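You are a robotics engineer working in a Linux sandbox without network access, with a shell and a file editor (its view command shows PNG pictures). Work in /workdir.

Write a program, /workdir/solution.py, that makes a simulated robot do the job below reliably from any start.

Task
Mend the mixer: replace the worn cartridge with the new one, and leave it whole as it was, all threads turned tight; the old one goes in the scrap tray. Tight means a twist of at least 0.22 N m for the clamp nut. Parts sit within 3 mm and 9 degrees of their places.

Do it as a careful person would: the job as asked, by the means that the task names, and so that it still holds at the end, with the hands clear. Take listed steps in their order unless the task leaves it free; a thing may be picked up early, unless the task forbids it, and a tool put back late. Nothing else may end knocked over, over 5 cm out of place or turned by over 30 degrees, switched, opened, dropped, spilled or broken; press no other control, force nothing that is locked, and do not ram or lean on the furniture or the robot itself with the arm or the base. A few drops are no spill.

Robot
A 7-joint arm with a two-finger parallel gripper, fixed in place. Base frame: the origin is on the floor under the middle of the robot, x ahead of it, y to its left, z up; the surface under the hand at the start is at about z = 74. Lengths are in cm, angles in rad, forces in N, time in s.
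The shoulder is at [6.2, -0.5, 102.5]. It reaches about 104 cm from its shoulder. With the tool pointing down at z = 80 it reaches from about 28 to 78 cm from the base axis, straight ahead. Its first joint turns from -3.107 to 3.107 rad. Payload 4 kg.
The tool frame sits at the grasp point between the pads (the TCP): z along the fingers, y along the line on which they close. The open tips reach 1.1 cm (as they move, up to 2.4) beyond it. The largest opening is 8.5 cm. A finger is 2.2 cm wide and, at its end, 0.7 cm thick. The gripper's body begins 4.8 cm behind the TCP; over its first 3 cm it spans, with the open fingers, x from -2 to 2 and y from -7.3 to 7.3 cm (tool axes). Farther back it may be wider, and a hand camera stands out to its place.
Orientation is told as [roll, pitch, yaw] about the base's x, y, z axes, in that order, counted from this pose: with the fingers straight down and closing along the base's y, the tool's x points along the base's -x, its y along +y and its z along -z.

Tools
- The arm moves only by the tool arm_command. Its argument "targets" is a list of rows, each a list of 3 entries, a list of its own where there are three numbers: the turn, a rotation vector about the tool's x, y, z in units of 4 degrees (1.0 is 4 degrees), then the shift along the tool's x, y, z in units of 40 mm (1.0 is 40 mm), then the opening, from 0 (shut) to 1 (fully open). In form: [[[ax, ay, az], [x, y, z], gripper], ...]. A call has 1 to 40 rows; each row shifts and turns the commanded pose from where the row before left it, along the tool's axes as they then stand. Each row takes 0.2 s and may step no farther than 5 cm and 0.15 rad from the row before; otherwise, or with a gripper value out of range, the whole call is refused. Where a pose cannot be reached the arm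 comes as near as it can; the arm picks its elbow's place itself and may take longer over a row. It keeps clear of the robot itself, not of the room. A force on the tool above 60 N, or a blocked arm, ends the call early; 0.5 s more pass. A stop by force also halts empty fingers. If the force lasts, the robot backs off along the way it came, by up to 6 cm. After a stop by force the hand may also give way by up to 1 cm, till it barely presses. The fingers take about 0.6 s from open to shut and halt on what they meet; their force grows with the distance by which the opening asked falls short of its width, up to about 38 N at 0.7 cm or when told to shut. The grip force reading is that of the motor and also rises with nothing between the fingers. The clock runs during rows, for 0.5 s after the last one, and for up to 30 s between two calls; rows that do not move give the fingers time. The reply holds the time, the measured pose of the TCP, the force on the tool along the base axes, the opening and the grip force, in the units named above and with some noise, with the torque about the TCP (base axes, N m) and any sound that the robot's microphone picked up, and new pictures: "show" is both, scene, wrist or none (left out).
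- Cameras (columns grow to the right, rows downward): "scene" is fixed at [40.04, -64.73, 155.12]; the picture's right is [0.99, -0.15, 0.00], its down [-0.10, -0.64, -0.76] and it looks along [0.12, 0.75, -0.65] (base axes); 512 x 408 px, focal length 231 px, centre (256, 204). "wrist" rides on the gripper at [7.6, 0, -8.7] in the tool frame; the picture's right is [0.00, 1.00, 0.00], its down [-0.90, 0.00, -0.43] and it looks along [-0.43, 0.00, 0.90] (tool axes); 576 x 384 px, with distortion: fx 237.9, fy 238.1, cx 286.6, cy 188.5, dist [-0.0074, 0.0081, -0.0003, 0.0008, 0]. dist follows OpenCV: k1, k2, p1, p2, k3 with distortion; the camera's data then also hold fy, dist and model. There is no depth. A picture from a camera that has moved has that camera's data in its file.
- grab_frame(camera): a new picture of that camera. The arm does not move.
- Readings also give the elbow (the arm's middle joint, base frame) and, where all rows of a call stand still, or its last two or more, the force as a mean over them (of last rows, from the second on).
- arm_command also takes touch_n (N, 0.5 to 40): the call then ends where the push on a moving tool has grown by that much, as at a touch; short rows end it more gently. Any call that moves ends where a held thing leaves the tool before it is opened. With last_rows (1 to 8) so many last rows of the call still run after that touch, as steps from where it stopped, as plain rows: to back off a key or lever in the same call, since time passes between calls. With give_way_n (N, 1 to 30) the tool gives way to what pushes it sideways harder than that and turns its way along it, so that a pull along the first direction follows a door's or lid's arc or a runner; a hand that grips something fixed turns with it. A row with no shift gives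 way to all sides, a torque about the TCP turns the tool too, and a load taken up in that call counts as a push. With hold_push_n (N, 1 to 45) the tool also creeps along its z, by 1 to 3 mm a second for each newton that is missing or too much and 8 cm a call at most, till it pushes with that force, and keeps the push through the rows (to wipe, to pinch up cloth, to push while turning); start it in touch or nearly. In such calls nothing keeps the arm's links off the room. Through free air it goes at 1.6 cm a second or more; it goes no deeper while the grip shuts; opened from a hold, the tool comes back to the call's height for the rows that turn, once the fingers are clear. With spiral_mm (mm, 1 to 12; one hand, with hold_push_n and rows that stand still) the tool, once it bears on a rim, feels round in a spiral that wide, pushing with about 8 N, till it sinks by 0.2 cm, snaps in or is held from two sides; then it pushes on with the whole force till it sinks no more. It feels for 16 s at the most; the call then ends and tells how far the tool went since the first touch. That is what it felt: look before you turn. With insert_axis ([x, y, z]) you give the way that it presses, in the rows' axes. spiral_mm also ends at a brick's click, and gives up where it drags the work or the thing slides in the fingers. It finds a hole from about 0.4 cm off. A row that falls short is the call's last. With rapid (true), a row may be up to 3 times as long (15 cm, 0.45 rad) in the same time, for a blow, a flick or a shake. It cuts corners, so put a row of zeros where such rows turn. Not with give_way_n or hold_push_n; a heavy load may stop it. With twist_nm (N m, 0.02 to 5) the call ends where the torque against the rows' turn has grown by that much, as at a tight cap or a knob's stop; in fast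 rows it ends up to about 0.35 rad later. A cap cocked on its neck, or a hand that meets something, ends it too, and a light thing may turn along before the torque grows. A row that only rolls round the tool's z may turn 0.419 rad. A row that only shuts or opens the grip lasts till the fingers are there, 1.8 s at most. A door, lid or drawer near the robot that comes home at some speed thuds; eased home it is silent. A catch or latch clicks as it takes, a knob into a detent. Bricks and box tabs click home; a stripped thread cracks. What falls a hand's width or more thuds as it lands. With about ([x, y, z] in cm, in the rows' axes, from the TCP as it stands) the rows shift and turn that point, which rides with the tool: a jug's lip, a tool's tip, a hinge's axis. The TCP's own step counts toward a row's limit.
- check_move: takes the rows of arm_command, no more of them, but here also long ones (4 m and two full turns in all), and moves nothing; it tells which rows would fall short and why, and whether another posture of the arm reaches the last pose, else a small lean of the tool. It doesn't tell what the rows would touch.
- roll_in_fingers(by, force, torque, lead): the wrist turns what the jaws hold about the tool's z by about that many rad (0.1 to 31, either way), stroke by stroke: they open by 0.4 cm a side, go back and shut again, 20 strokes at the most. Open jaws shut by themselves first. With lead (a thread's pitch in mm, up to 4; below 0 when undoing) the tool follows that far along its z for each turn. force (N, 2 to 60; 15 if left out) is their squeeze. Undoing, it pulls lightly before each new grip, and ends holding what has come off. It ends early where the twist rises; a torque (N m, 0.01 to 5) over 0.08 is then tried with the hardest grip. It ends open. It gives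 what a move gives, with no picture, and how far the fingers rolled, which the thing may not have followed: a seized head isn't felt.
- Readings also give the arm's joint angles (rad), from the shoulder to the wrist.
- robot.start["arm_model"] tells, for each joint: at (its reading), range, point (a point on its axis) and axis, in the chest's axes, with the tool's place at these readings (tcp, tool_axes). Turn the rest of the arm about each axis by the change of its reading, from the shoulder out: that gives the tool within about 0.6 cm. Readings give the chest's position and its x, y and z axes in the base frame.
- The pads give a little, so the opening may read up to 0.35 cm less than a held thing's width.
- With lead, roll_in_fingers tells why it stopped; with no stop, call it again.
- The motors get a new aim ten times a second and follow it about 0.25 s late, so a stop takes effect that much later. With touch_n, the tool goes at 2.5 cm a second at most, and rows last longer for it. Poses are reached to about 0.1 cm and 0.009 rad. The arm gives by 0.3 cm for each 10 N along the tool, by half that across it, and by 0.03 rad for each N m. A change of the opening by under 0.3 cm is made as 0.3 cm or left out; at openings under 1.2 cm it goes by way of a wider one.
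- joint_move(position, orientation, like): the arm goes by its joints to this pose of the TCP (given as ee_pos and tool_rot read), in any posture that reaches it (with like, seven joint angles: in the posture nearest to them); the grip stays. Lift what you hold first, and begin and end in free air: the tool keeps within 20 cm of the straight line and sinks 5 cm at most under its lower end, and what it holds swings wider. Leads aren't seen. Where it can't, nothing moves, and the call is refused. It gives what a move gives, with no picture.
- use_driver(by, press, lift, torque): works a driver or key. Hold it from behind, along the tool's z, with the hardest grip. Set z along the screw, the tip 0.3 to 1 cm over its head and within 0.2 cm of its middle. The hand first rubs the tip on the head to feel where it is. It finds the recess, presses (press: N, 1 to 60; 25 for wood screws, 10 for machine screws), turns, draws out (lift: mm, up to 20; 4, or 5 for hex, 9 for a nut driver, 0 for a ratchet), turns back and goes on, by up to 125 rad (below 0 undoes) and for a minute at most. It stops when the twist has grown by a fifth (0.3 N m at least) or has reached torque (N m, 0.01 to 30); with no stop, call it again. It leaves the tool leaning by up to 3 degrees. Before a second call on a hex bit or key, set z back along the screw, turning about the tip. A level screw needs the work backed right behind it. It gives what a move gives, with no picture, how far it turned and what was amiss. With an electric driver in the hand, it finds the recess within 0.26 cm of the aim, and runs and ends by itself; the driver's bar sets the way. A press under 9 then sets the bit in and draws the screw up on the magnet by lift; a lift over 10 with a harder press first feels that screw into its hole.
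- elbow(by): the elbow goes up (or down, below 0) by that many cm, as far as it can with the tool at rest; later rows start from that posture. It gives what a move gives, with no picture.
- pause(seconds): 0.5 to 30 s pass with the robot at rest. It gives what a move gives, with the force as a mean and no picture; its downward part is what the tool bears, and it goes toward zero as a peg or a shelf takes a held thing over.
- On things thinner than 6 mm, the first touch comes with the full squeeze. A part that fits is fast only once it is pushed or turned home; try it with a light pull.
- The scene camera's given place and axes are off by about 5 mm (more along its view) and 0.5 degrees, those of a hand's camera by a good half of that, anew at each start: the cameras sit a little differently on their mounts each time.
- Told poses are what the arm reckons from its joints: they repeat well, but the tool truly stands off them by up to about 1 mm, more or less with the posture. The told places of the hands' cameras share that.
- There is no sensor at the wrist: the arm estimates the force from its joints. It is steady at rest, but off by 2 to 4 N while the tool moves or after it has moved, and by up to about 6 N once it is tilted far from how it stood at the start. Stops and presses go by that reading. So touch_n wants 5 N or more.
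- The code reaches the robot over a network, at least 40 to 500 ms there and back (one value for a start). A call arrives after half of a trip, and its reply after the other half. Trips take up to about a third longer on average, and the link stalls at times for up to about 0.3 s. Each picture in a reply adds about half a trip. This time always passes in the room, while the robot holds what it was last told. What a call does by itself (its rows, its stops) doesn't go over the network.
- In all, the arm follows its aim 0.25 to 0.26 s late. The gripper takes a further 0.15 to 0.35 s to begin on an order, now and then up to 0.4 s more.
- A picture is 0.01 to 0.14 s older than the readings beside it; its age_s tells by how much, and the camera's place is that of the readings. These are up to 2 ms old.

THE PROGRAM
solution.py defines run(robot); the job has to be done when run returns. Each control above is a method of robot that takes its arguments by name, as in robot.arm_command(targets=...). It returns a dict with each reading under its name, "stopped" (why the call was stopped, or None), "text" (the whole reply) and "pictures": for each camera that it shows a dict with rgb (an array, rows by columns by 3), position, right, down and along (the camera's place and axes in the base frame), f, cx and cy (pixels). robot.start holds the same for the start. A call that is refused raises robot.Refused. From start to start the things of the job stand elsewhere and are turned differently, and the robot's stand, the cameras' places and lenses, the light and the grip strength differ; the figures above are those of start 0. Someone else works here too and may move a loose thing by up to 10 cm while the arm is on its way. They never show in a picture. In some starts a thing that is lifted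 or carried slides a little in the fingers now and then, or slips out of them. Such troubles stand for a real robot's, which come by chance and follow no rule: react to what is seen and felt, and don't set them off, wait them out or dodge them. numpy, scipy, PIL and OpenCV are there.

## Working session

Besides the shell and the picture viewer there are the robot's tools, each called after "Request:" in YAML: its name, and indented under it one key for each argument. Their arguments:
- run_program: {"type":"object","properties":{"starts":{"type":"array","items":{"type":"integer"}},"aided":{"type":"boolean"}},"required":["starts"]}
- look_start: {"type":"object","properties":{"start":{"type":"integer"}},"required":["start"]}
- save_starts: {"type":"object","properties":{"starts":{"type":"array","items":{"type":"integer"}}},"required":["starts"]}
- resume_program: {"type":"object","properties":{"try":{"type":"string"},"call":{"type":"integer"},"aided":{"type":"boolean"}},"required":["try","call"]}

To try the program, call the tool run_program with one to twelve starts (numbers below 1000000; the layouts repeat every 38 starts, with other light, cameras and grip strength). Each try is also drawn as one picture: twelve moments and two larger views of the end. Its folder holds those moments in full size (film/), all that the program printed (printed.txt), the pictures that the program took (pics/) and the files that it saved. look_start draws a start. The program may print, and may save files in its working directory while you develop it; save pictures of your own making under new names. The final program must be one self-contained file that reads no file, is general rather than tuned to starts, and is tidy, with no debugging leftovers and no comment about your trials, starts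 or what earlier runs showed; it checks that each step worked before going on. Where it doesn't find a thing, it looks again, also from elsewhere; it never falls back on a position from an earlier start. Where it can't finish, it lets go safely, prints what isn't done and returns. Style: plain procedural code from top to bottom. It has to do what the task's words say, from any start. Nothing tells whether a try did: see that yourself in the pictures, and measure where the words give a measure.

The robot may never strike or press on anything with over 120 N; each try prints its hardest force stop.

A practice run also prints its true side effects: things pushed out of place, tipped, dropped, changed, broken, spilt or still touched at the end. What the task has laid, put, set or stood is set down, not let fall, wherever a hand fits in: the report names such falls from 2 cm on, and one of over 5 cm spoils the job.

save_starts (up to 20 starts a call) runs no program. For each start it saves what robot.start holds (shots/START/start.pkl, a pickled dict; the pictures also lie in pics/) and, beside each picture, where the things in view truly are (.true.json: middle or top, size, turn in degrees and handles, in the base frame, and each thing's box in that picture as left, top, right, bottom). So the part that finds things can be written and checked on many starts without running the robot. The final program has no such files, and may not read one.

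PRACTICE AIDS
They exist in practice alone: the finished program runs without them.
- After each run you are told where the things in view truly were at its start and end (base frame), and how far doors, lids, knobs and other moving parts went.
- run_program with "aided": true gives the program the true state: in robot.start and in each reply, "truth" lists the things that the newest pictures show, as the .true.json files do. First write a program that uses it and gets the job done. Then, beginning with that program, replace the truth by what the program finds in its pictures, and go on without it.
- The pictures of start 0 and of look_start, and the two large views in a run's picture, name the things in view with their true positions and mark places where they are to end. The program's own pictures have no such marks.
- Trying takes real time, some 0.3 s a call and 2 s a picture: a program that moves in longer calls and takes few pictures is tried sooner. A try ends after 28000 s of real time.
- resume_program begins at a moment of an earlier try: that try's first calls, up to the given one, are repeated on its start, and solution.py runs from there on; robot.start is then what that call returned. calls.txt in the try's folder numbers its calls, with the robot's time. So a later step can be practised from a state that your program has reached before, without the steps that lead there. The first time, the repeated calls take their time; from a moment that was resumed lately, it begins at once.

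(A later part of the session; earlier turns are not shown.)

```bash
cd /workdir && cat build.py dev/hooks.py dev/x_drop.py dev/data.py; ls dev runs
```

```text
import sys,glob
src=''.join(open(f).read() for f in sorted(glob.glob('src/p*.py')))
if sys.argv[1]=='final':
    src=''.join(l for l in src.splitlines(True) if not l.rstrip().endswith('#DEV'))
else:
    src+='\n\n'+open('dev/hooks.py').read()+''.join('\n'+open(f).read() for f in sys.argv[2:])
open('solution.py','w').write(src); compile(src,'solution.py','exec'); print(len(src.splitlines()),'lines')
# ---- development hooks
import pickle
np.set_printoptions(precision=2,suppress=True,linewidth=200)
DEV=SimpleNamespace(n=0,true={},fresh={},save=True,loads=True)
TN={'lever':'mixer lever'}
def log(*a):
    with open('log.txt','a') as f: print(*a,file=f)
def _caller():
    import sys
    f=sys._getframe(2); names=[]
    while f and len(names)<3:
        if f.f_code.co_name not in('note','command','move','log_reply','snap','stay','<listcomp>','look'): names.append(f.f_code.co_name)
        f=f.f_back
    return '<'.join(names[:2])
def log_reply(r):
    extra=[l[:110] for l in r['text'].split('\n') if not l.startswith(('joints allow','stopped','mean f')) and l.split(':')[0] not in ('time_s','ee_pos','tool_rot','wrist_force','wrist_torque','width','grasp_force','joint angles','elbow','chest position','chest axes')]
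    log('      .',_caller(),'t',r['time_s'],'p',r['ee_pos'],r['tool_rot'],'F',r['wrist_force'],'w',r['width'],'j',np.round(r['joint angles'],1),(r['stopped'] or '')[:70],extra or '')
    for t in r.get('truth') or []:
        if 'centre' in t or 'tray' in t['name']: DEV.true[t['name']]=t
def _grab(robot):
    if hasattr(DEV,'grab'): return
    DEV.grab=robot.grab_frame
def log_view(view,tag=None):
    r=DEV.last
    d={k:v for k,v in r['pictures']['wrist'].items()}; d['truth']=r.get('truth')
    for k in ('ee_pos','tool_rot','width','time_s'): d[k]=state.reading[k]
    d['mount']=state.mount; d['mixer']=getattr(state,'mixer',None); d['poses']=dict(state.poses)
    d['load']=state.load and dict(vars(state.load))
    DEV.n+=1; tag=tag or _caller().replace('<','-')
    DEV.fresh={t['name']:t for t in r.get('truth') or [] if 'centre' in t or 'tray' in t['name']}; DEV.true.update(DEV.fresh)
    log('      . picture',DEV.n,tag)
    if DEV.save:
        d['png']=cv2.imencode('.png',d.pop('rgb')[...,::-1])[1]
        pickle.dump(d,open(f"{DEV.n:03d}_{tag}.pkl",'wb'))
def versus(name,pose):
    t=DEV.fresh.get(TN.get(name,name))
    if not t: return ''
    c=corners_of(PARTS[name].shape); mid=apply(pose,(c.min(0)+c.max(0))/2)
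    return f"err {mid-(t.get('centre') or t['top'])} yaw err {np.degrees(wrap(heading(pose)-np.radians(t['yaw']+90))):.1f} true tilt {t.get('tilt')}"
def log_sight(name,s):
    log('SIGHT',name,'merit %.2f'%s.merit,'up',s.way.up,s.pose[:2,3],versus(name,s.pose))
def log_mixer(share):
    t=DEV.true.get('worn cartridge') or DEV.true.get('trim dome'); e=''
    if t:
        a=np.radians(t['yaw']+90); e=state.mixer[:2,3]-(np.array(t['centre'])-('worn' in t['name'])*0.15*level(a))[:2],round(np.degrees(wrap(heading(state.mixer)-a)),1)
    log('MIXER share %.2f'%share,state.mixer[:2,3],'err',e,'mount',np.degrees(turn_of(state.mount)),state.mount[:3,3])
def log_load(tag):
    if not (DEV.loads and state.robot.start.get('truth') and state.load): return
    DEV.last=state.robot.grab_frame(camera='wrist'); log_view(None,'load_'+tag.replace(' ',''))
    log('LOAD',tag,state.load.name,versus(state.load.name,measured()@state.load.held))
def log_plan(name,tool,pose,goal):
    log('PLAN',name,coordinates(tool),'->',coordinates(goal@inv(pose)@tool))
def snap():
    DEV.last=state.robot.grab_frame(camera='wrist')
    view=prepared(DEV.last['pictures']['wrist']); log_view(view)
    return view
# experiment: let each part fall from the hand, then stand it up again
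def stand(name):
    sight=lay_out(name)
    t=DEV.fresh.get(TN.get(name,name))
    log('STATE',name,sight.way.up,t and t['tilt'])
    if sight.way.then is None: return True
    shift_part(name,sight,plan(name,sight,on_table(name,sight.way.then)))
    return False
def run(robot):
    state.robot, state.mount, state.opening, state.load, state.poses = robot, np.eye(4), 8.5, None, {}
    state.mounted=set(); state.handled=set(); note(robot.start)
    rng=np.random.default_rng(int(abs(robot.start['ee_pos'][1])*100))
    find_mixer(0); lay_out('scrap tray'); lay_out('new cartridge')
    out=[]
    for name in ('lever','trim dome','limit ring','clamp nut','worn cartridge'):
        if name=='limit ring': measure_opened_mixer(0)
        try:
            take_off(name)
            cost,goal=best_goal(on_table(name,UP),state.load.held,hand_points(state.load.width),height_map())
            tool=goal@inv(state.load.held); travel(tool)
            c=coordinates(state.aim)
            move(hand_at(c[:3]-rng.uniform(0,9)*UP,c[3],rng.uniform(0.1,0.5),rng.uniform(-0.2,0.2)))
            let_go(state.load.width); note(robot.pause(seconds=3))
        except Setback as e: log('SETBACK',e)
        log('DROPPED',name)
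        ok=False
        for k in range(6):
            try:
                if state.load: park()
                if stand(name): ok=True; break
            except Setback as e:
                log('SETBACK',e)
                if 'not in sight' in str(e): break
        out.append((name,ok,k))
    print(out)
import pickle,glob,cv2,numpy as np
def load(f):
    d=pickle.load(open(f,'rb'))
    if 'png' in d: d['rgb']=cv2.imdecode(d['png'],1)[...,::-1].copy()
    d['T']={t['name']+('' if 'centre' in t else ' top'):t for t in (d.get('truth') or [])}
    d['file']=f
    return d
def sheet(out,ims,cols,sc=1,labels=None):
    o=[]
    for i,a in enumerate(ims):
        a=cv2.resize(np.ascontiguousarray(a[...,::-1] if a.ndim==3 else np.dstack([a]*3)),None,fx=sc,fy=sc,interpolation=cv2.INTER_CUBIC if sc>1 else cv2.INTER_AREA)
        if labels: cv2.putText(a,labels[i],(4,14),0,0.45,(0,255,255),1)
        o.append(a)
    while len(o)%cols: o.append(np.zeros_like(o[0]))
    cv2.imwrite(out,np.vstack([np.hstack(o[i:i+cols]) for i in range(0,len(o),cols)]))
dev:
a1.py
cls.py
d1.py
d2.py
data.py
e1.py
e10.py
e2.py
e3.py
e4.py
e5.py
e6.py
e7.py
e8.py
e9.py
geo1.py
geo2.py
geo3.py
hooks.py
lib.py
m1.py
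mounts.pkl
off.py
tile.py
v0.py
v1.py
x_drop.py

runs:
003_start9
004_start9
005_start9
006_start9
007_start9
008_start9
009_start9
010_start9
011_start9
012_start9
013_start0
013_start20
014_start1
014_start10
014_start2
014_start21
014_start25
014_start3
014_start35
014_start4
014_start5
014_start6
014_start7
014_start8
015_start0
015_start11
015_start12
015_start13
015_start14
015_start2
015_start20
015_start22
015_start25
015_start3
015_start6
015_start8
016_start4
017_start0
017_start25
018_start1
018_start2
018_start3
018_start4
018_start5
018_start6
018_start7
018_start9
```

```bash
cd /workdir && python build.py dev && nproc && free -g
```

```text
1053 lines
2
               total        used        free      shared  buff/cache   available
Mem:               3           0           3           0           0           3
Swap:              0           0           0
```

Request:
run_program:
  starts: [8,12,20,21,22,33,35,1,2,3,5,6]
  aided: true

```text
start 8: the program ran to its end; ended at 313 s after 221 calls; force stops 0; side effects: none; picture: runs/019_start8/film.png
truly, at the start (base frame, cm): new cartridge middle [75.5, 2.5, 77.9], turned 91.0 degrees; mixer lever middle [69.7, 19.0, 88.6], turned -90.0 degrees; trim dome middle [72.5, 19.0, 85.2], turned -90.0 degrees; scrap tray top [61.3, 8.5, 74.4], turned -162.0 degrees
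truly, at the end (base frame, cm): new cartridge middle [75.5, 2.5, 77.9], turned 91.0 degrees; mixer lever middle [69.7, 19.0, 88.6], turned -90.0 degrees; trim dome middle [72.5, 19.0, 85.2], turned -90.0 degrees; scrap tray top [61.3, 8.5, 74.4], turned -162.0 degrees; scrap tray middle [61.3, 8.5, 75.5], turned -162.0 degrees
Setback: the arm does not get to its aim.
Setback: the arm does not get to its aim.
Setback: the arm does not get to its aim.
Setback: the arm does not get to its aim.
Setback: the arm does not get to its aim.
Setback: the arm does not get to its aim.
Setback: the arm does not get to its aim.
Setback: the arm does not get to its aim.
Setback: the arm does not get to its aim.
Setback: the arm does not get to its aim.
Not done: find the mixer, find the scrap tray, find the new cartridge, take off the lever, take off the trim dome, measure the mixer, take off the limit ring, unscrew the clamp nut, scrap the worn cartridge, fit the new cartridge, tighten the clamp nut, fit the limit ring, fit the trim dome, fit the lever.

start 12: the program ran to its end; ended at 774 s after 277 calls; force stops 0; side effects: none; picture: runs/019_start12/film.png
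truly, at the start (base frame, cm): new cartridge middle [63.3, -12.3, 77.9], turned 132.0 degrees; mixer lever middle [69.7, -1.0, 88.6], turned -90.0 degrees; trim dome middle [72.5, -1.0, 85.2], turned -90.0 degrees; scrap tray top [70.5, -31.0, 74.4], turned -90.0 degrees
truly, at the end (base frame, cm): mixer lever middle [69.8, -0.9, 88.6], turned -90.0 degrees; trim dome middle [72.5, -1.0, 85.2], turned -89.0 degrees; worn cartridge middle [69.1, -29.8, 78.3], turned -121.0 degrees; scrap tray top [70.5, -31.0, 74.4], turned -90.0 degrees
The mixer is mended.

start 20: the program ran to its end; ended at 840 s after 276 calls; force stops 0; side effects: none; picture: runs/019_start20/film.png
truly, at the start (base frame, cm): new cartridge middle [9.0, -48.7, 77.9], turned -100.0 degrees; mixer lever middle [19.0, -54.7, 88.6], turned 180.0 degrees; trim dome middle [19.0, -57.5, 85.2], turned 180.0 degrees; scrap tray top [4.0, -63.0, 74.4], turned 57.0 degrees
truly, at the end (base frame, cm): mixer lever middle [19.0, -54.8, 88.6], turned -180.0 degrees; trim dome middle [19.0, -57.5, 85.2], turned -180.0 degrees; worn cartridge middle [4.1, -63.2, 78.3], turned 180.0 degrees; scrap tray top [4.0, -63.0, 74.4], turned 57.0 degrees; scrap tray middle [4.0, -63.0, 75.5], turned 57.0 degrees
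The mixer is mended.

start 21: the program ran to its end; ended at 867 s after 305 calls; force stops 0; side effects: none; picture: runs/019_start21/film.png
truly, at the start (base frame, cm): new cartridge middle [77.0, -4.5, 77.9], turned 147.0 degrees; mixer lever middle [59.7, 4.0, 88.6], turned -90.0 degrees; trim dome middle [62.5, 4.0, 85.2], turned -90.0 degrees; scrap tray top [60.9, -14.9, 74.4], turned 72.0 degrees
truly, at the end (base frame, cm): mixer lever middle [59.7, 4.1, 88.6], turned -91.0 degrees; trim dome middle [62.5, 4.0, 85.2], turned -90.0 degrees; worn cartridge middle [61.2, -15.1, 78.3], turned -120.0 degrees; scrap tray top [60.9, -14.9, 74.4], turned 71.0 degrees; scrap tray middle [60.9, -14.9, 75.5], turned 71.0 degrees
Setback: the limit ring has slipped.
The mixer is mended.

start 22: the program ran to its end; ended at 312 s after 221 calls; force stops 0; side effects: none; picture: runs/019_start22/film.png
truly, at the start (base frame, cm): new cartridge middle [61.4, 12.4, 77.9], turned 102.0 degrees; mixer lever middle [69.7, 19.0, 88.6], turned -90.0 degrees; trim dome middle [72.5, 19.0, 85.2], turned -90.0 degrees; scrap tray top [70.5, -11.0, 74.4], turned -90.0 degrees
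truly, at the end (base frame, cm): new cartridge middle [61.4, 12.4, 77.9], turned 102.0 degrees; mixer lever middle [69.7, 19.0, 88.6], turned -90.0 degrees; trim dome middle [72.5, 19.0, 85.2], turned -90.0 degrees; scrap tray top [70.5, -11.0, 74.4], turned -90.0 degrees
Setback: the arm does not get to its aim.
Setback: the arm does not get to its aim.
Setback: the arm does not get to its aim.
Setback: the arm does not get to its aim.
Setback: the arm does not get to its aim.
Setback: the arm does not get to its aim.
Setback: the arm does not get to its aim.
Setback: the arm does not get to its aim.
Setback: the arm does not get to its aim.
Setback: the arm does not get to its aim.
Not done: find the mixer, find the scrap tray, find the new cartridge, take off the lever, take off the trim dome, measure the mixer, take off the limit ring, unscrew the clamp nut, scrap the worn cartridge, fit the new cartridge, tighten the clamp nut, fit the limit ring, fit the trim dome, fit the lever.

start 33: the program ran to its end; ended at 803 s after 294 calls; force stops 0; side effects: none; picture: runs/019_start33/film.png
truly, at the start (base frame, cm): new cartridge middle [76.3, 8.4, 77.9], turned -145.0 degrees; mixer lever middle [64.7, 4.0, 88.6], turned -90.0 degrees; trim dome middle [67.5, 4.0, 85.2], turned -90.0 degrees; scrap tray top [71.7, -14.0, 74.4], turned -93.0 degrees
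truly, at the end (base frame, cm): mixer lever middle [64.8, 4.0, 88.6], turned -90.0 degrees; trim dome middle [67.5, 4.0, 85.2], turned -79.0 degrees; worn cartridge middle [71.7, -13.9, 78.3], turned -90.0 degrees; scrap tray top [71.7, -14.0, 74.4], turned -93.0 degrees; scrap tray middle [71.7, -14.0, 75.5], turned -93.0 degrees
The mixer is mended.

start 35: the program ran to its end; ended at 774 s after 295 calls; force stops 0; side effects: none; picture: runs/019_start35/film.png
truly, at the start (base frame, cm): new cartridge middle [78.4, -9.8, 77.9], turned -162.0 degrees; mixer lever middle [69.7, -1.0, 88.6], turned -90.0 degrees; trim dome middle [72.5, -1.0, 85.2], turned -90.0 degrees; scrap tray top [64.7, -23.5, 74.4], turned 154.0 degrees
truly, at the end (base frame, cm): mixer lever middle [69.8, -1.0, 88.6], turned -90.0 degrees; trim dome middle [72.5, -1.0, 85.2], turned -90.0 degrees; worn cartridge middle [64.6, -23.6, 78.3], turned -120.0 degrees; scrap tray top [64.7, -23.5, 74.4], turned 154.0 degrees; scrap tray middle [64.7, -23.5, 75.5], turned 154.0 degrees
The mixer is mended.

start 1: the program ran to its end; ended at 844 s after 309 calls; force stops 0; side effects: none; picture: runs/019_start1/film.png
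truly, at the start (base frame, cm): new cartridge middle [60.5, -3.7, 77.9], turned -151.0 degrees; mixer lever middle [64.7, 9.0, 88.6], turned -90.0 degrees; trim dome middle [67.5, 9.0, 85.2], turned -90.0 degrees; scrap tray top [65.5, -21.0, 74.4], turned -90.0 degrees
truly, at the end (base frame, cm): mixer lever middle [64.8, 9.1, 88.6], turned -90.0 degrees; trim dome middle [67.5, 9.0, 85.2], turned -84.0 degrees; worn cartridge middle [65.5, -21.0, 78.3], turned -120.0 degrees; scrap tray top [65.5, -21.0, 74.4], turned -90.0 degrees
Setback: the fingers have missed the clamp nut.
Setback: the lever has slipped.
The mixer is mended.

start 2: the program ran to its end; ended at 739 s after 290 calls; force stops 0; side effects: none; picture: runs/019_start2/film.png
truly, at the start (base frame, cm): new cartridge middle [62.3, -11.0, 77.9], turned -17.0 degrees; mixer lever middle [64.7, 9.0, 88.6], turned -90.0 degrees; trim dome middle [67.5, 9.0, 85.2], turned -90.0 degrees; scrap tray top [65.5, -21.0, 74.4], turned -90.0 degrees; scrap tray middle [65.5, -21.0, 75.5], turned -90.0 degrees
truly, at the end (base frame, cm): mixer lever middle [64.8, 9.0, 88.6], turned -90.0 degrees; trim dome middle [67.5, 9.0, 85.2], turned -89.0 degrees; worn cartridge middle [65.6, -21.0, 78.3], turned -120.0 degrees; scrap tray top [65.5, -21.0, 74.4], turned -90.0 degrees; scrap tray middle [65.5, -21.0, 75.5], turned -90.0 degrees
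Setback: the fingers have missed the trim dome.
The mixer is mended.

start 3: the program ran to its end; ended at 718 s after 276 calls; force stops 0; side effects: none; picture: runs/019_start3/film.png
truly, at the start (base frame, cm): new cartridge middle [51.7, 2.5, 77.9], turned 108.0 degrees; mixer lever middle [59.7, 9.0, 88.6], turned -90.0 degrees; trim dome middle [62.5, 9.0, 85.2], turned -90.0 degrees; scrap tray top [60.5, -21.0, 74.4], turned -90.0 degrees
truly, at the end (base frame, cm): mixer lever middle [59.8, 9.0, 88.6], turned -90.0 degrees; trim dome middle [62.5, 9.0, 85.2], turned -90.0 degrees; worn cartridge middle [60.6, -21.1, 78.3], turned -120.0 degrees; scrap tray top [60.5, -21.0, 74.4], turned -90.0 degrees; scrap tray middle [60.5, -21.0, 75.5], turned -90.0 degrees; mixer leaflet middle [85.7, 13.4, 87.3], turned -74.0 degrees
The mixer is mended.

start 5: the program ran to its end; ended at 716 s after 273 calls; force stops 0; side effects: none; picture: runs/019_start5/film.png
truly, at the start (base frame, cm): new cartridge middle [64.3, 2.6, 77.9], turned 164.0 degrees; mixer lever middle [59.7, 19.0, 88.6], turned -90.0 degrees; trim dome middle [62.5, 19.0, 85.2], turned -90.0 degrees; scrap tray top [52.6, 0.2, 74.4], turned 97.0 degrees
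truly, at the end (base frame, cm): mixer lever middle [59.8, 19.0, 88.6], turned -90.0 degrees; trim dome middle [62.5, 19.0, 85.2], turned -89.0 degrees; worn cartridge middle [52.7, 0.1, 78.3], turned -90.0 degrees; scrap tray top [52.6, 0.2, 74.4], turned 97.0 degrees; scrap tray middle [52.6, 0.2, 75.5], turned 97.0 degrees; mixer leaflet middle [82.7, 25.5, 87.3], turned -87.0 degrees
The mixer is mended.

start 6: the program ran to its end; ended at 743 s after 275 calls; force stops 0; side effects: none; picture: runs/019_start6/film.png
truly, at the start (base frame, cm): new cartridge middle [61.7, -12.8, 77.9], turned 143.0 degrees; mixer lever middle [59.7, 4.0, 88.6], turned -90.0 degrees; trim dome middle [62.5, 4.0, 85.2], turned -90.0 degrees; scrap tray top [60.5, -26.0, 74.4], turned -90.0 degrees
truly, at the end (base frame, cm): mixer lever middle [59.8, 4.1, 88.6], turned -90.0 degrees; trim dome middle [62.5, 4.0, 85.2], turned -89.0 degrees; worn cartridge middle [60.5, -26.0, 78.3], turned -120.0 degrees; scrap tray top [60.5, -26.0, 74.4], turned -90.0 degrees; scrap tray middle [60.5, -26.0, 75.5], turned -90.0 degrees
The mixer is mended.
```

```bash
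cd /workdir && head -24 runs/019_start8/log.txt | cut -c1-260; for s in 21 1 2 33; do echo == $s; grep -v "^      \.\|   way\|^LOAD" runs/019_start$s/log.txt | cut -c1-170; done
```

```text
      . run<<module> t 0.0 p [23.91, 29.04, 115.93] [0.0, 0.0, 0.0] F [0.1, 0.1, 0.0] w 8.53 j [1.  0.1 0.  1.4 0.  1.6 2.1]  
      . find_mixer<persist t 7.1 p [51.97, 14.6, 108.97] [0.0, 0.297, -2.831] F [-1.1, -1.9, 2.7] w 8.53 j [ 0.1  0.2 -0.2  1.5  0.1  1.1 -0. ]  
      . picture 1 find_mixer-persist
plate 0.18 [70.9 20.1]
      . find_mixer<persist t 9.6 p [63.61, 17.84, 104.14] [-0.002, -0.002, -2.843] F [-0.6, 0.9, 1.5] w 8.53 j [ 0.2  0.8 -0.2  0.7  0.1  1.6 -0.1]  
      . picture 2 find_mixer-persist
mixer 0.35 [72.  19.3] 0.0
      . find_mixer<persist t 11.5 p [64.76, 17.12, 96.09] [-0.002, 0.0, -2.852] F [-0.1, 0.2, 0.5] w 8.53 j [ 0.2  0.8 -0.2  0.9  0.1  1.4 -0.1]  
      . picture 3 find_mixer-persist
mixer 0.36 [72.2 19.2] 0.0
      . survey_mixer<find_mixer t 13.2 p [64.62, 19.08, 94.02] [0.0, 0.0, 3.14] F [-0.2, -1.8, 1.1] w 8.53 j [ 0.3  0.8 -0.1  0.9  0.1  1.4 -0.4]  
      . picture 4 survey_mixer-find_mixer
      . survey_mixer<find_mixer t 16.6 p [72.42, 11.48, 94.09] [0.003, 0.0, -1.545] F [-0.6, 1.2, 0.2] w 8.53 j [ 0.1  1.  -0.4  0.5  0.3  1.6  1.3]  
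      . picture 5 survey_mixer-find_mixer
      . survey_mixer<find_mixer t 18.0 p [72.27, 19.09, 93.02] [0.004, -0.004, -1.548] F [-0.5, 0.0, 1.8] w 8.53 j [ 0.2  1.1 -0.4  0.4  0.3  1.7  1.2]  
      . picture 6 survey_mixer-find_mixer
      . survey_mixer<find_mixer t 22.0 p [72.27, 19.13, 93.0] [-0.002, 0.0, 3.138] F [0.2, 0.1, 3.0] w 8.53 j [ 0.2  1.1 -0.2  0.4  0.2  1.7 -0.3]  
      . picture 7 survey_mixer-find_mixer
      . survey_mixer<find_mixer t 25.2 p [72.21, 19.19, 93.03] [-0.007, -0.002, 1.543] F [0.4, -0.6, 1.1] w 8.53 j [ 0.3  1.1 -0.   0.4  0.   1.6 -1.9]  
      . picture 8 survey_mixer-find_mixer
      . survey_mixer<find_mixer t 26.9 p [72.23, 23.57, 93.47] [-0.005, 0.0, 1.546] F [0.2, -0.3, 3.1] w 8.53 j [ 0.3  1.2 -0.   0.   0.   1.8 -1.9]  ['out of reach, approached as far as the arm can: row 2 (row 2: joint 4 at its end (1 is at the shoulder); sho
      . survey_mixer<find_mixer t 28.2 p [72.06, 24.29, 93.6] [-0.009, -0.003, 1.546] F [-0.3, 0.4, 3.2] w 8.53 j [ 0.4  1.3 -0.   0.   0.   1.9 -1.9]  ['out of reach, approached as far as the arm can: row 1 (row 1: joint 4 at its end (1 is at the shoulder); s
      . survey_mixer<find_mixer t 29.5 p [72.04, 24.62, 93.58] [-0.011, -0.003, 1.546] F [-0.1, 0.0, 2.7] w 8.53 j [ 0.4  1.3 -0.   0.   0.   1.9 -2. ]  ['out of reach, approached as far as the arm can: row 1 (row 1: joint 4 at its end (1 is at the shoulder); 
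      . survey_mixer<find_mixer t 30.6 p [71.98, 24.94, 93.66] [-0.014, -0.005, 1.545] F [0.2, -0.6, 3.1] w 8.53 j [ 0.4  1.3 -0.   0.   0.   1.8 -2. ]  ['out of reach, approached as far as the arm can: row 1 (row 1: joint 4 at its end (1 is at the shoulder); 
== 21
plate 0.23 [62.4  0.8]
mixer 0.27 [62.8  3.5] 0.0
mixer 0.45 [62.8  4. ] 0.0
MIXER share 0.60 [62.42  3.99] err (array([-0.08, -0.01]), np.float64(-0.1)) mount [-0.1   0.05 -0.11] [ 0.1  -0.09  1.09]
SIGHT scrap tray merit 0.51 up [0. 0. 1.] [ 60.   -14.63] err [-0.9   0.27  0.  ] yaw err -90.5 true tilt 0
SIGHT new cartridge merit 0.85 up [0. 0. 1.] [76.99 -4.4 ] err [-0.09 -0.02 -0.02] yaw err 0.5 true tilt 0
   put down lever -0.06
SIGHT lever merit 0.74 up [0. 0. 1.] [56.53 18.96] err [-0.09 -0.08 -0.1 ] yaw err 0.8 true tilt 0
   put down trim dome 0.05
SIGHT trim dome merit 0.90 up [0. 0. 1.] [68.34 19.04] err [-0.06 -0.06 -0.06] yaw err -0.0 true tilt 0
MIXER share 0.78 [62.43  3.99] err (array([-0.02, -0.01]), np.float64(0.0)) mount [-0.08  0.36  0.06] [-0.08 -0.07  1.05]
SETBACK the limit ring has slipped
SIGHT limit ring merit 0.92 up [0. 0. 1.] [59.5  31.15] err [-0.1  -0.05 -0.02] yaw err -18.0 true tilt 0
   put down clamp nut 0.36
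SIGHT clamp nut merit 0.92 up [0. 0. 1.] [47.49 28.01] err [-0.11  0.01 -0.07] yaw err -178.8 true tilt 0
SIGHT scrap tray merit 0.28 up [0. 0. 1.] [ 58.8  -14.29] err [-2.1   0.61  0.  ] yaw err -90.5 true tilt 0
SIGHT scrap tray merit 0.69 up [0. 0. 1.] [ 60.84 -14.93] err [-0.06 -0.03  0.  ] yaw err -90.4 true tilt 0
   put down worn cartridge 0.01
SIGHT worn cartridge merit 0.95 up [0. 0. 1.] [ 60.96 -15.  ] err [-0.11  0.02 -0.02] yaw err 0.1 true tilt 0
SIGHT new cartridge merit 0.85 up [0. 0. 1.] [77.03 -4.4 ] err [-0.05 -0.02 -0.03] yaw err 0.8 true tilt 0
PLAN new cartridge [76.8  -4.25 81.82  2.58  0.21  0.  ] -> [50.16 -5.01 81.82  3.14  0.21  0.  ]
   hover share 0.88
   put down new cartridge 0.13
SIGHT new cartridge merit 0.86 up [0. 0. 1.] [50.44 -4.94] err [-0.16  0.01 -0.03] yaw err -0.5 true tilt 0
   hover share 0.94
   entry new cartridge 3.14
   after spiral 2.35
   pushed 0.48
   pressed home new cartridge -0.01
SIGHT clamp nut merit 0.92 up [0. 0. 1.] [47.47 28.01] err [-0.13  0.01 -0.07] yaw err -178.7 true tilt 0
   hover share 0.85
   entry clamp nut 0.62
   pressed home clamp nut 0.0
SIGHT limit ring merit 0.92 up [0. 0. 1.] [59.5  31.15] err [-0.1  -0.05 -0.02] yaw err -18.1 true tilt 0
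   hover share 0.88
   entry limit ring -0.24
   pressed home limit ring -0.0
SIGHT trim dome merit 0.90 up [0. 0. 1.] [68.32 19.03] err [-0.08 -0.07 -0.06] yaw err -0.1 true tilt 0
   hover share 0.76
   entry trim dome 0.12
   pressed home trim dome 0.04
SIGHT lever merit 0.74 up [0. 0. 1.] [56.49 19.  ] err [-0.12 -0.06 -0.1 ] yaw err 1.2 true tilt 0
   hover share 0.51
   entry lever 0.14
   pressed home lever 0.01
== 1
plate 0.38 [67.1  5.8]
mixer 0.32 [67.5  8.4] 0.0
mixer 0.5 [67.6  9. ] 0.0
MIXER share 0.65 [67.54  9.07] err (array([0.04, 0.07]), np.float64(0.0)) mount [-0.01 -0.03  0.12] [0.02 0.03 0.18]
SIGHT scrap tray merit 0.61 up [0. 0. 1.] [ 65.47 -20.92] err [-0.03  0.08  0.  ] yaw err 90.2 true tilt 0
SIGHT new cartridge merit 0.84 up [0. 0. 1.] [60.47 -3.52] err [ 0.04  0.05 -0.02] yaw err 0.3 true tilt 0
   put down lever -0.06
SIGHT lever merit 0.71 up [0. 0. 1.] [61.65 24.17] err [ 0.03  0.03 -0.1 ] yaw err 0.9 true tilt 0
   put down trim dome 0.08
SIGHT trim dome merit 0.81 up [0. 0. 1.] [70.55 -5.89] err [ 0.05  0.01 -0.06] yaw err -0.0 true tilt 0
MIXER share 0.81 [67.53  9.07] err (array([0.08, 0.07]), np.float64(0.1)) mount [-0.04  0.08  0.1 ] [-0.04  0.04  0.13]
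   put down limit ring 0.06
SIGHT limit ring merit 0.93 up [0. 0. 1.] [49.56  0.14] err [ 0.06  0.04 -0.02] yaw err 0.1 true tilt 0
   put down clamp nut 0.24
SIGHT clamp nut merit 0.90 up [0. 0. 1.] [46.62 18.12] err [ 0.02  0.12 -0.07] yaw err 179.5 true tilt 0
SIGHT scrap tray merit 0.65 up [0. 0. 1.] [ 65.46 -20.91] err [-0.04  0.09  0.  ] yaw err 90.4 true tilt 0
   put down worn cartridge 0.06
SIGHT worn cartridge merit 0.94 up [0. 0. 1.] [ 65.51 -20.91] err [ 0.14  0.02 -0.02] yaw err -0.1 true tilt 0
SIGHT new cartridge merit 0.83 up [0. 0. 1.] [60.5  -3.52] err [ 0.07  0.05 -0.02] yaw err 0.4 true tilt 0
   hover share 0.89
   entry new cartridge 2.57
   pushed -0.05
   pressed home new cartridge -0.01
SIGHT clamp nut merit 0.91 up [0. 0. 1.] [46.61 18.13] err [ 0.01  0.13 -0.07] yaw err -180.0 true tilt 0
   hover share 0.86
SETBACK the fingers have missed the clamp nut
SIGHT clamp nut merit 0.92 up [0. 0. 1.] [39.04 15.85] err [ 0.04  0.05 -0.07] yaw err -179.6 true tilt 0
   hover share 0.86
   entry clamp nut 0.05
   pressed home clamp nut 0.02
SIGHT limit ring merit 0.93 up [0. 0. 1.] [49.56  0.12] err [ 0.06  0.02 -0.02] yaw err 0.1 true tilt 0
   hover share 0.94
   entry limit ring -0.06
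   pressed home limit ring 0.03
SIGHT trim dome merit 0.83 up [0. 0. 1.] [70.55 -5.9 ] err [ 0.05  0.   -0.06] yaw err -0.2 true tilt 0
   hover share 0.68
   entry trim dome 0.19
   pressed home trim dome 0.07
SIGHT lever merit 0.73 up [0. 0. 1.] [61.65 24.17] err [ 0.04  0.03 -0.1 ] yaw err 1.0 true tilt 0
   hover share 0.55
SETBACK the lever has slipped
SIGHT lever merit 0.74 up [0. 0. 1.] [62.59 21.05] err [ 0.1   0.06 -0.1 ] yaw err 0.8 true tilt 0
   hover share 0.53
   entry lever 0.74
   after spiral 0.23
   pressed home lever 0.06
== 2
plate 0.39 [67.7  6.3]
mixer 0.32 [67.7  8.6] 0.0
mixer 0.43 [67.7  9.1] 0.0
MIXER share 0.79 [67.51  9.01] err (array([0.01, 0.01]), np.float64(0.1)) mount [0.   0.03 0.09] [ 0.14  0.38 -0.17]
SIGHT scrap tray merit 0.78 up [0. 0. 1.] [ 65.47 -21.01] err [-0.03 -0.01  0.  ] yaw err 90.2 true tilt 0
SIGHT new cartridge merit 0.82 up [0. 0. 1.] [ 62.26 -11.12] err [ 0.01  0.02 -0.02] yaw err -0.9 true tilt 0
   put down lever -0.1
SIGHT lever merit 0.80 up [0. 0. 1.] [61.58 23.99] err [ 0.07 -0.03 -0.1 ] yaw err 0.4 true tilt 0
   put down trim dome 0.02
SIGHT trim dome merit 0.79 up [0. 0. 1.] [55.59 -3.09] err [-0.01 -0.09 -0.06] yaw err 0.1 true tilt 0
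MIXER share 0.88 [67.51  8.99] err (array([ 0.06, -0.01]), np.float64(0.1)) mount [0.11 0.1  0.19] [ 0.1   0.46 -0.19]
   put down limit ring 0.05
SIGHT limit ring merit 0.91 up [0. 0. 1.] [70.61 -6.05] err [ 0.01 -0.05 -0.02] yaw err 0.3 true tilt 0
   put down clamp nut 0.16
SIGHT clamp nut merit 0.93 up [0. 0. 1.] [46.58 18.04] err [-0.02 -0.06 -0.07] yaw err -179.6 true tilt 0
SIGHT scrap tray merit 0.66 up [0. 0. 1.] [ 65.4  -20.99] err [-0.1   0.01  0.  ] yaw err 90.1 true tilt 0
   put down worn cartridge -0.01
SIGHT worn cartridge merit 0.95 up [0. 0. 1.] [ 65.42 -20.95] err [-0.05 -0.03 -0.03] yaw err -0.0 true tilt 0
SIGHT new cartridge merit 0.82 up [0. 0. 1.] [ 62.29 -11.12] err [ 0.03  0.02 -0.02] yaw err -0.9 true tilt 0
   hover share 0.92
   entry new cartridge 2.64
   pushed 0.0
   pressed home new cartridge 0.02
SIGHT clamp nut merit 0.93 up [0. 0. 1.] [46.57 18.04] err [-0.03 -0.06 -0.07] yaw err -179.7 true tilt 0
   hover share 0.88
   entry clamp nut 0.6
   pressed home clamp nut 0.08
SIGHT limit ring merit 0.91 up [0. 0. 1.] [70.61 -6.06] err [ 0.01 -0.06 -0.02] yaw err 0.2 true tilt 0
   hover share 0.92
   entry limit ring -0.01
   pressed home limit ring 0.05
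SIGHT trim dome merit 0.81 up [0. 0. 1.] [55.54 -3.06] err [-0.06 -0.06 -0.06] yaw err 0.3 true tilt 0
   hover share 0.71
SETBACK the fingers have missed the trim dome
SIGHT trim dome merit 0.80 up [0. 0. 1.] [49.61  0.59] err [ 0.01 -0.01 -0.06] yaw err -0.0 true tilt 0
   hover share 0.75
   entry trim dome 0.1
   pressed home trim dome 0.1
SIGHT lever merit 0.82 up [0. 0. 1.] [61.55 23.98] err [ 0.04 -0.05 -0.1 ] yaw err 0.5 true tilt 0
   hover share 0.56
   entry lever 0.16
   pressed home lever 0.07
== 33
plate 0.24 [67.3 -0.3]
mixer 0.29 [67.3  3.2] 0.0
mixer 0.39 [67.3  3.9] 0.0
MIXER share 0.60 [67.48  4.08] err (array([-0.02,  0.08]), np.float64(0.1)) mount [ 0.07 -0.07  0.25] [ 0.    0.05 -0.37]
SIGHT scrap tray merit 0.59 up [0. 0. 1.] [ 71.63 -13.88] err [-0.07  0.12  0.  ] yaw err 90.2 true tilt 0
SIGHT new cartridge merit 0.77 up [0. 0. 1.] [76.17  8.57] err [-0.05  0.04 -0.02] yaw err -4.2 true tilt 0
   put down lever -0.07
SIGHT lever merit 0.72 up [0. 0. 1.] [61.65 19.12] err [ 0.03  0.08 -0.1 ] yaw err 0.8 true tilt 0
   put down trim dome -0.58
SIGHT trim dome merit 0.77 up [0. 0. 1.] [55.34 -8.39] err [ 0.04  0.01 -0.06] yaw err -10.9 true tilt 0
MIXER share 0.79 [67.5   4.07] err (array([0.05, 0.07]), np.float64(0.0)) mount [0.15 0.07 0.29] [-0.05  0.11 -0.41]
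   put down limit ring -0.0
SIGHT limit ring merit 0.92 up [0. 0. 1.] [ 55.59 -19.92] err [-0.01  0.08 -0.02] yaw err -0.4 true tilt 0
   put down clamp nut 0.33
SIGHT clamp nut merit 0.89 up [0. 0. 1.] [46.59 16.03] err [-0.01  0.03 -0.07] yaw err 0.1 true tilt 0
SIGHT scrap tray merit 0.63 up [0. 0. 1.] [ 71.57 -13.83] err [-0.13  0.17 -0.  ] yaw err 90.3 true tilt 0
   put down worn cartridge 0.05
SIGHT worn cartridge merit 0.94 up [0. 0. 1.] [ 71.61 -13.86] err [ 0.06  0.04 -0.02] yaw err 0.2 true tilt 0
SIGHT new cartridge merit 0.77 up [0. 0. 1.] [76.18  8.56] err [-0.04  0.03 -0.02] yaw err -3.8 true tilt 0
PLAN new cartridge [75.95  8.42 81.82  3.69  0.21  0.  ] -> [61.27 30.94 81.82  3.67  0.21  0.  ]
   hover share 0.87
   put down new cartridge 0.57
SIGHT new cartridge merit 0.82 up [0. 0. 1.] [61.53 31.09] err [ 0.01  0.06 -0.02] yaw err -0.3 true tilt 0
   hover share 0.77
   entry new cartridge 2.57
   pushed -0.03
   pressed home new cartridge -0.03
SIGHT clamp nut merit 0.89 up [0. 0. 1.] [46.58 16.06] err [-0.02  0.06 -0.07] yaw err 0.0 true tilt 0
   hover share 0.87
   entry clamp nut 0.59
   pressed home clamp nut 0.05
SIGHT limit ring merit 0.93 up [0. 0. 1.] [ 55.61 -19.92] err [ 0.01  0.08 -0.02] yaw err -0.2 true tilt 0
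   hover share 0.91
   entry limit ring 0.01
   pressed home limit ring 0.04
SIGHT trim dome merit 0.79 up [0. 0. 1.] [55.32 -8.38] err [ 0.02  0.02 -0.06] yaw err -10.6 true tilt 0
   hover share 0.64
   entry trim dome 0.12
   pressed home trim dome 0.07
SIGHT lever merit 0.73 up [0. 0. 1.] [61.64 19.1 ] err [ 0.02  0.06 -0.1 ] yaw err 0.9 true tilt 0
   hover share 0.54
   entry lever 0.18
   pressed home lever 0.04
```

```bash
cd /workdir && grep -n -B14 -A12 "entry clamp nut" runs/019_start1/log.txt | cut -c1-250; echo; grep -B8 "has slipped" runs/019_start1/log.txt runs/019_start21/log.txt | cut -c1-260
```

```text
263-      . pick_up<install t 498.9 p [39.05, 15.85, 83.46] [0.004, 0.0, -2.611] F [2.4, 1.7, 2.3] w 7.11 j [ 0.4  0.5 -0.   2.1  0.   0.6  0.1]  
264-      . picture 65 pick_up-install
265-   hover share 0.86
266-      . lower<grasp t 501.4 p [39.08, 15.83, 80.44] [0.003, 0.0, -2.602] F [1.3, 1.2, 1.8] w 7.11 j [ 0.4  0.5 -0.   2.1  0.   0.5  0.1]  
267-      . lower<grasp t 505.3 p [39.03, 15.84, 76.48] [0.003, 0.0, -2.602] F [2.3, 2.2, 1.4] w 7.11 j [ 0.4  0.6 -0.   2.1  0.   0.4  0. ]  
268-      . grasp<pick_up t 507.4 p [39.01, 15.83, 76.48] [0.003, 0.0, -2.602] F [2.0, 2.6, 1.2] w 4.77 j [ 0.4  0.6 -0.   2.1  0.   0.4  0. ]  
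269-      . picture 66 load_picked
270-LOAD picked clamp nut err [ 0.    0.02 -0.07] yaw err -179.1 true tilt 0
271-      . travel<mount t 510.4 p [39.04, 15.81, 93.58] [0.003, 0.0, -2.602] F [0.0, 1.5, -1.2] w 4.77 j [ 0.4  0.3 -0.1  1.9  0.   0.9  0.1]  
272-      . travel<mount t 513.1 p [67.57, 9.11, 93.36] [-0.005, 0.0, -2.618] F [0.2, 1.8, -0.4] w 4.77 j [ 0.1  0.8 -0.   0.9 -0.   1.4  0.4]  
273-      . picture 67 load_overseat
274-LOAD over seat clamp nut err [-0.04  0.11 -0.59] yaw err -176.0 true tilt 1
275-      . lower<mount t 516.0 p [67.64, 9.08, 90.02] [-0.003, 0.0, -2.618] F [0.3, 2.5, 1.1] w 4.77 j [ 0.1  0.9 -0.   1.  -0.   1.3  0.4]  
276-      . lower<mount t 520.7 p [67.53, 9.05, 86.13] [-0.002, 0.0, -2.618] F [2.7, 1.6, 1.0] w 4.77 j [ 0.1  0.9 -0.   1.   0.   1.2  0.4] stopped in row 19: the force on the tool changed by as much as was ask 
277:   entry clamp nut 0.05
278-      . picture 68 load_touch
279-LOAD touch clamp nut err [ 0.02  0.05 -0.52] yaw err -176.0 true tilt 0
280-      . turn_nut<mount t 587.3 p [67.56, 9.09, 85.61] [0.002, -0.003, 0.173] F [2.4, 1.8, 1.5] w 7.05 j [ 0.4  1.   0.7  1.1 -0.6  1.3 -2.8]  ['fingers rolled: 16.057', 'strokes: 6']
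281-      . turn_nut<mount t 615.6 p [67.54, 9.13, 85.64] [-0.002, -0.004, 1.496] F [2.1, 1.6, 0.7] w 7.05 j [ 0.3  0.9  0.4  1.1 -0.3  1.2 -1.6] the twist at the wrist rose to the torque asked for ['fingers rolled: 2.496', 'strokes: 3']
282-      . let_go<mount t 616.8 p [67.54, 9.13, 85.65] [-0.002, -0.004, 1.496] F [2.0, 1.9, 0.7] w 7.05 j [ 0.3  0.9  0.4  1.1 -0.3  1.2 -1.6]  
283-      . let_go<mount t 618.0 p [67.54, 9.13, 85.65] [-0.002, -0.004, 1.496] F [2.0, 1.8, 0.7] w 7.05 j [ 0.3  0.9  0.4  1.1 -0.3  1.2 -1.6]  
284-      . mount<install t 620.4 p [67.52, 9.08, 93.54] [-0.004, -0.004, 1.496] F [0.1, 2.6, -1.8] w 7.05 j [ 0.3  0.8  0.4  0.9 -0.3  1.4 -1.6]  
285-      . travel<press_home t 623.5 p [67.55, 9.16, 93.46] [0.003, 0.0, -3.14] F [-0.4, 2.0, -0.2] w 3.03 j [ 0.2  0.8  0.   0.9 -0.   1.4 -0.1]  
286-      . press_home<mount t 625.1 p [67.55, 9.16, 93.46] [0.004, 0.0, 3.141] F [-0.1, 1.8, -0.5] w 3.03 j [ 0.2  0.8  0.   0.9 -0.   1.4 -0.1]  
287-      . lower<press_home t 626.7 p [67.49, 9.04, 91.56] [0.004, -0.002, 3.141] F [1.2, 2.3, 1.3] w 3.03 j [ 0.2  0.9  0.   1.  -0.   1.3 -0.1]  
288-      . lower<press_home t 631.4 p [67.54, 9.11, 87.6] [0.0, 0.002, 3.142] F [1.9, 2.0, 0.4] w 3.03 j [ 0.2  0.9  0.   1.  -0.   1.2 -0.1] stopped in row 19: the force on the tool changed by as much as was ask 
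289-      . press_home<mount t 633.8 p [67.55, 9.11, 87.6] [0.0, 0.001, -3.142] F [-0.8, 1.9, 8.5] w 3.03 j [ 0.2  0.9  0.   1.  -0.   1.2 -0.1]  

runs/019_start1/log.txt-   hover share 0.55
runs/019_start1/log.txt-      . lower<grasp t 760.1 p [61.69, 24.18, 80.77] [0.002, -0.001, -3.126] F [2.3, 1.0, 0.5] w 6.45 j [ 0.4  0.9  0.   1.2 -0.   1.  -0.4]  
runs/019_start1/log.txt-      . lower<grasp t 764.0 p [61.68, 24.1, 76.78] [0.002, -0.001, -3.126] F [0.4, 1.9, 2.2] w 6.45 j [ 0.4  1.   0.   1.2 -0.   1.  -0.4]  
runs/019_start1/log.txt-      . grasp<pick_up t 765.8 p [61.69, 24.17, 76.83] [0.0, 0.0, -3.126] F [0.9, 0.6, -0.5] w 3.99 j [ 0.4  1.   0.   1.2 -0.   1.  -0.4]  
runs/019_start1/log.txt-      . picture 84 load_picked
runs/019_start1/log.txt-LOAD picked lever err [-0.04  0.03 -0.04] yaw err -0.1 true tilt 0
runs/019_start1/log.txt-      . travel<mount t 768.0 p [61.64, 24.15, 87.06] [0.0, 0.002, -3.126] F [2.1, 2.2, -1.1] w 0.0 j [ 0.4  0.9  0.   1.1 -0.   1.2 -0.4] stopped in row 6: the held thing left the tool; the commanded pose is  
runs/019_start1/log.txt-      . travel<mount t 771.8 p [61.63, 24.15, 87.05] [0.0, 0.0, -3.126] F [1.7, 3.8, -0.1] w 0.0 j [ 0.4  0.9  0.   1.1 -0.   1.2 -0.4]  
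runs/019_start1/log.txt:SETBACK the lever has slipped
--
runs/019_start21/log.txt-LOAD taken limit ring err [-0.07 -0.01 -0.03] yaw err -0.2 true tilt 0
runs/019_start21/log.txt-      . take_off<lay_out t 189.0 p [62.42, 3.99, 93.53] [0.004, -0.002, 3.138] F [0.5, 0.3, -3.6] w 3.39 j [ 0.1  0.7  0.   1.2  0.   1.2 -0.1]  
runs/019_start21/log.txt-      . travel<put_down t 191.9 p [59.49, 31.0, 93.58] [-0.003, 0.004, 3.138] F [-0.5, -0.2, -1.3] w 3.39 j [ 0.5  0.8  0.   1.  -0.   1.4 -0.5]  
runs/019_start21/log.txt-      . picture 36 put_down-park
runs/019_start21/log.txt-      . picture 37 load_overgoal
runs/019_start21/log.txt-LOAD over goal limit ring err [-0.03  0.01 -0.04] yaw err -0.2 true tilt 1
runs/019_start21/log.txt-      . lower<put_down t 199.0 p [59.51, 31.02, 80.87] [-0.005, 0.001, -3.138] F [0.1, -0.3, -0.7] w 1.32 j [ 0.5  0.9 -0.   1.1 -0.   1.1 -0.5] stopped in row 27: the held thing left the tool; the commanded pose is 
runs/019_start21/log.txt-      . lower<put_down t 202.8 p [59.5, 31.0, 80.84] [-0.005, 0.001, -3.14] F [0.1, -0.7, -1.2] w 0.0 j [ 0.5  0.9  0.   1.1 -0.   1.1 -0.5]  
runs/019_start21/log.txt:SETBACK the limit ring has slipped
```

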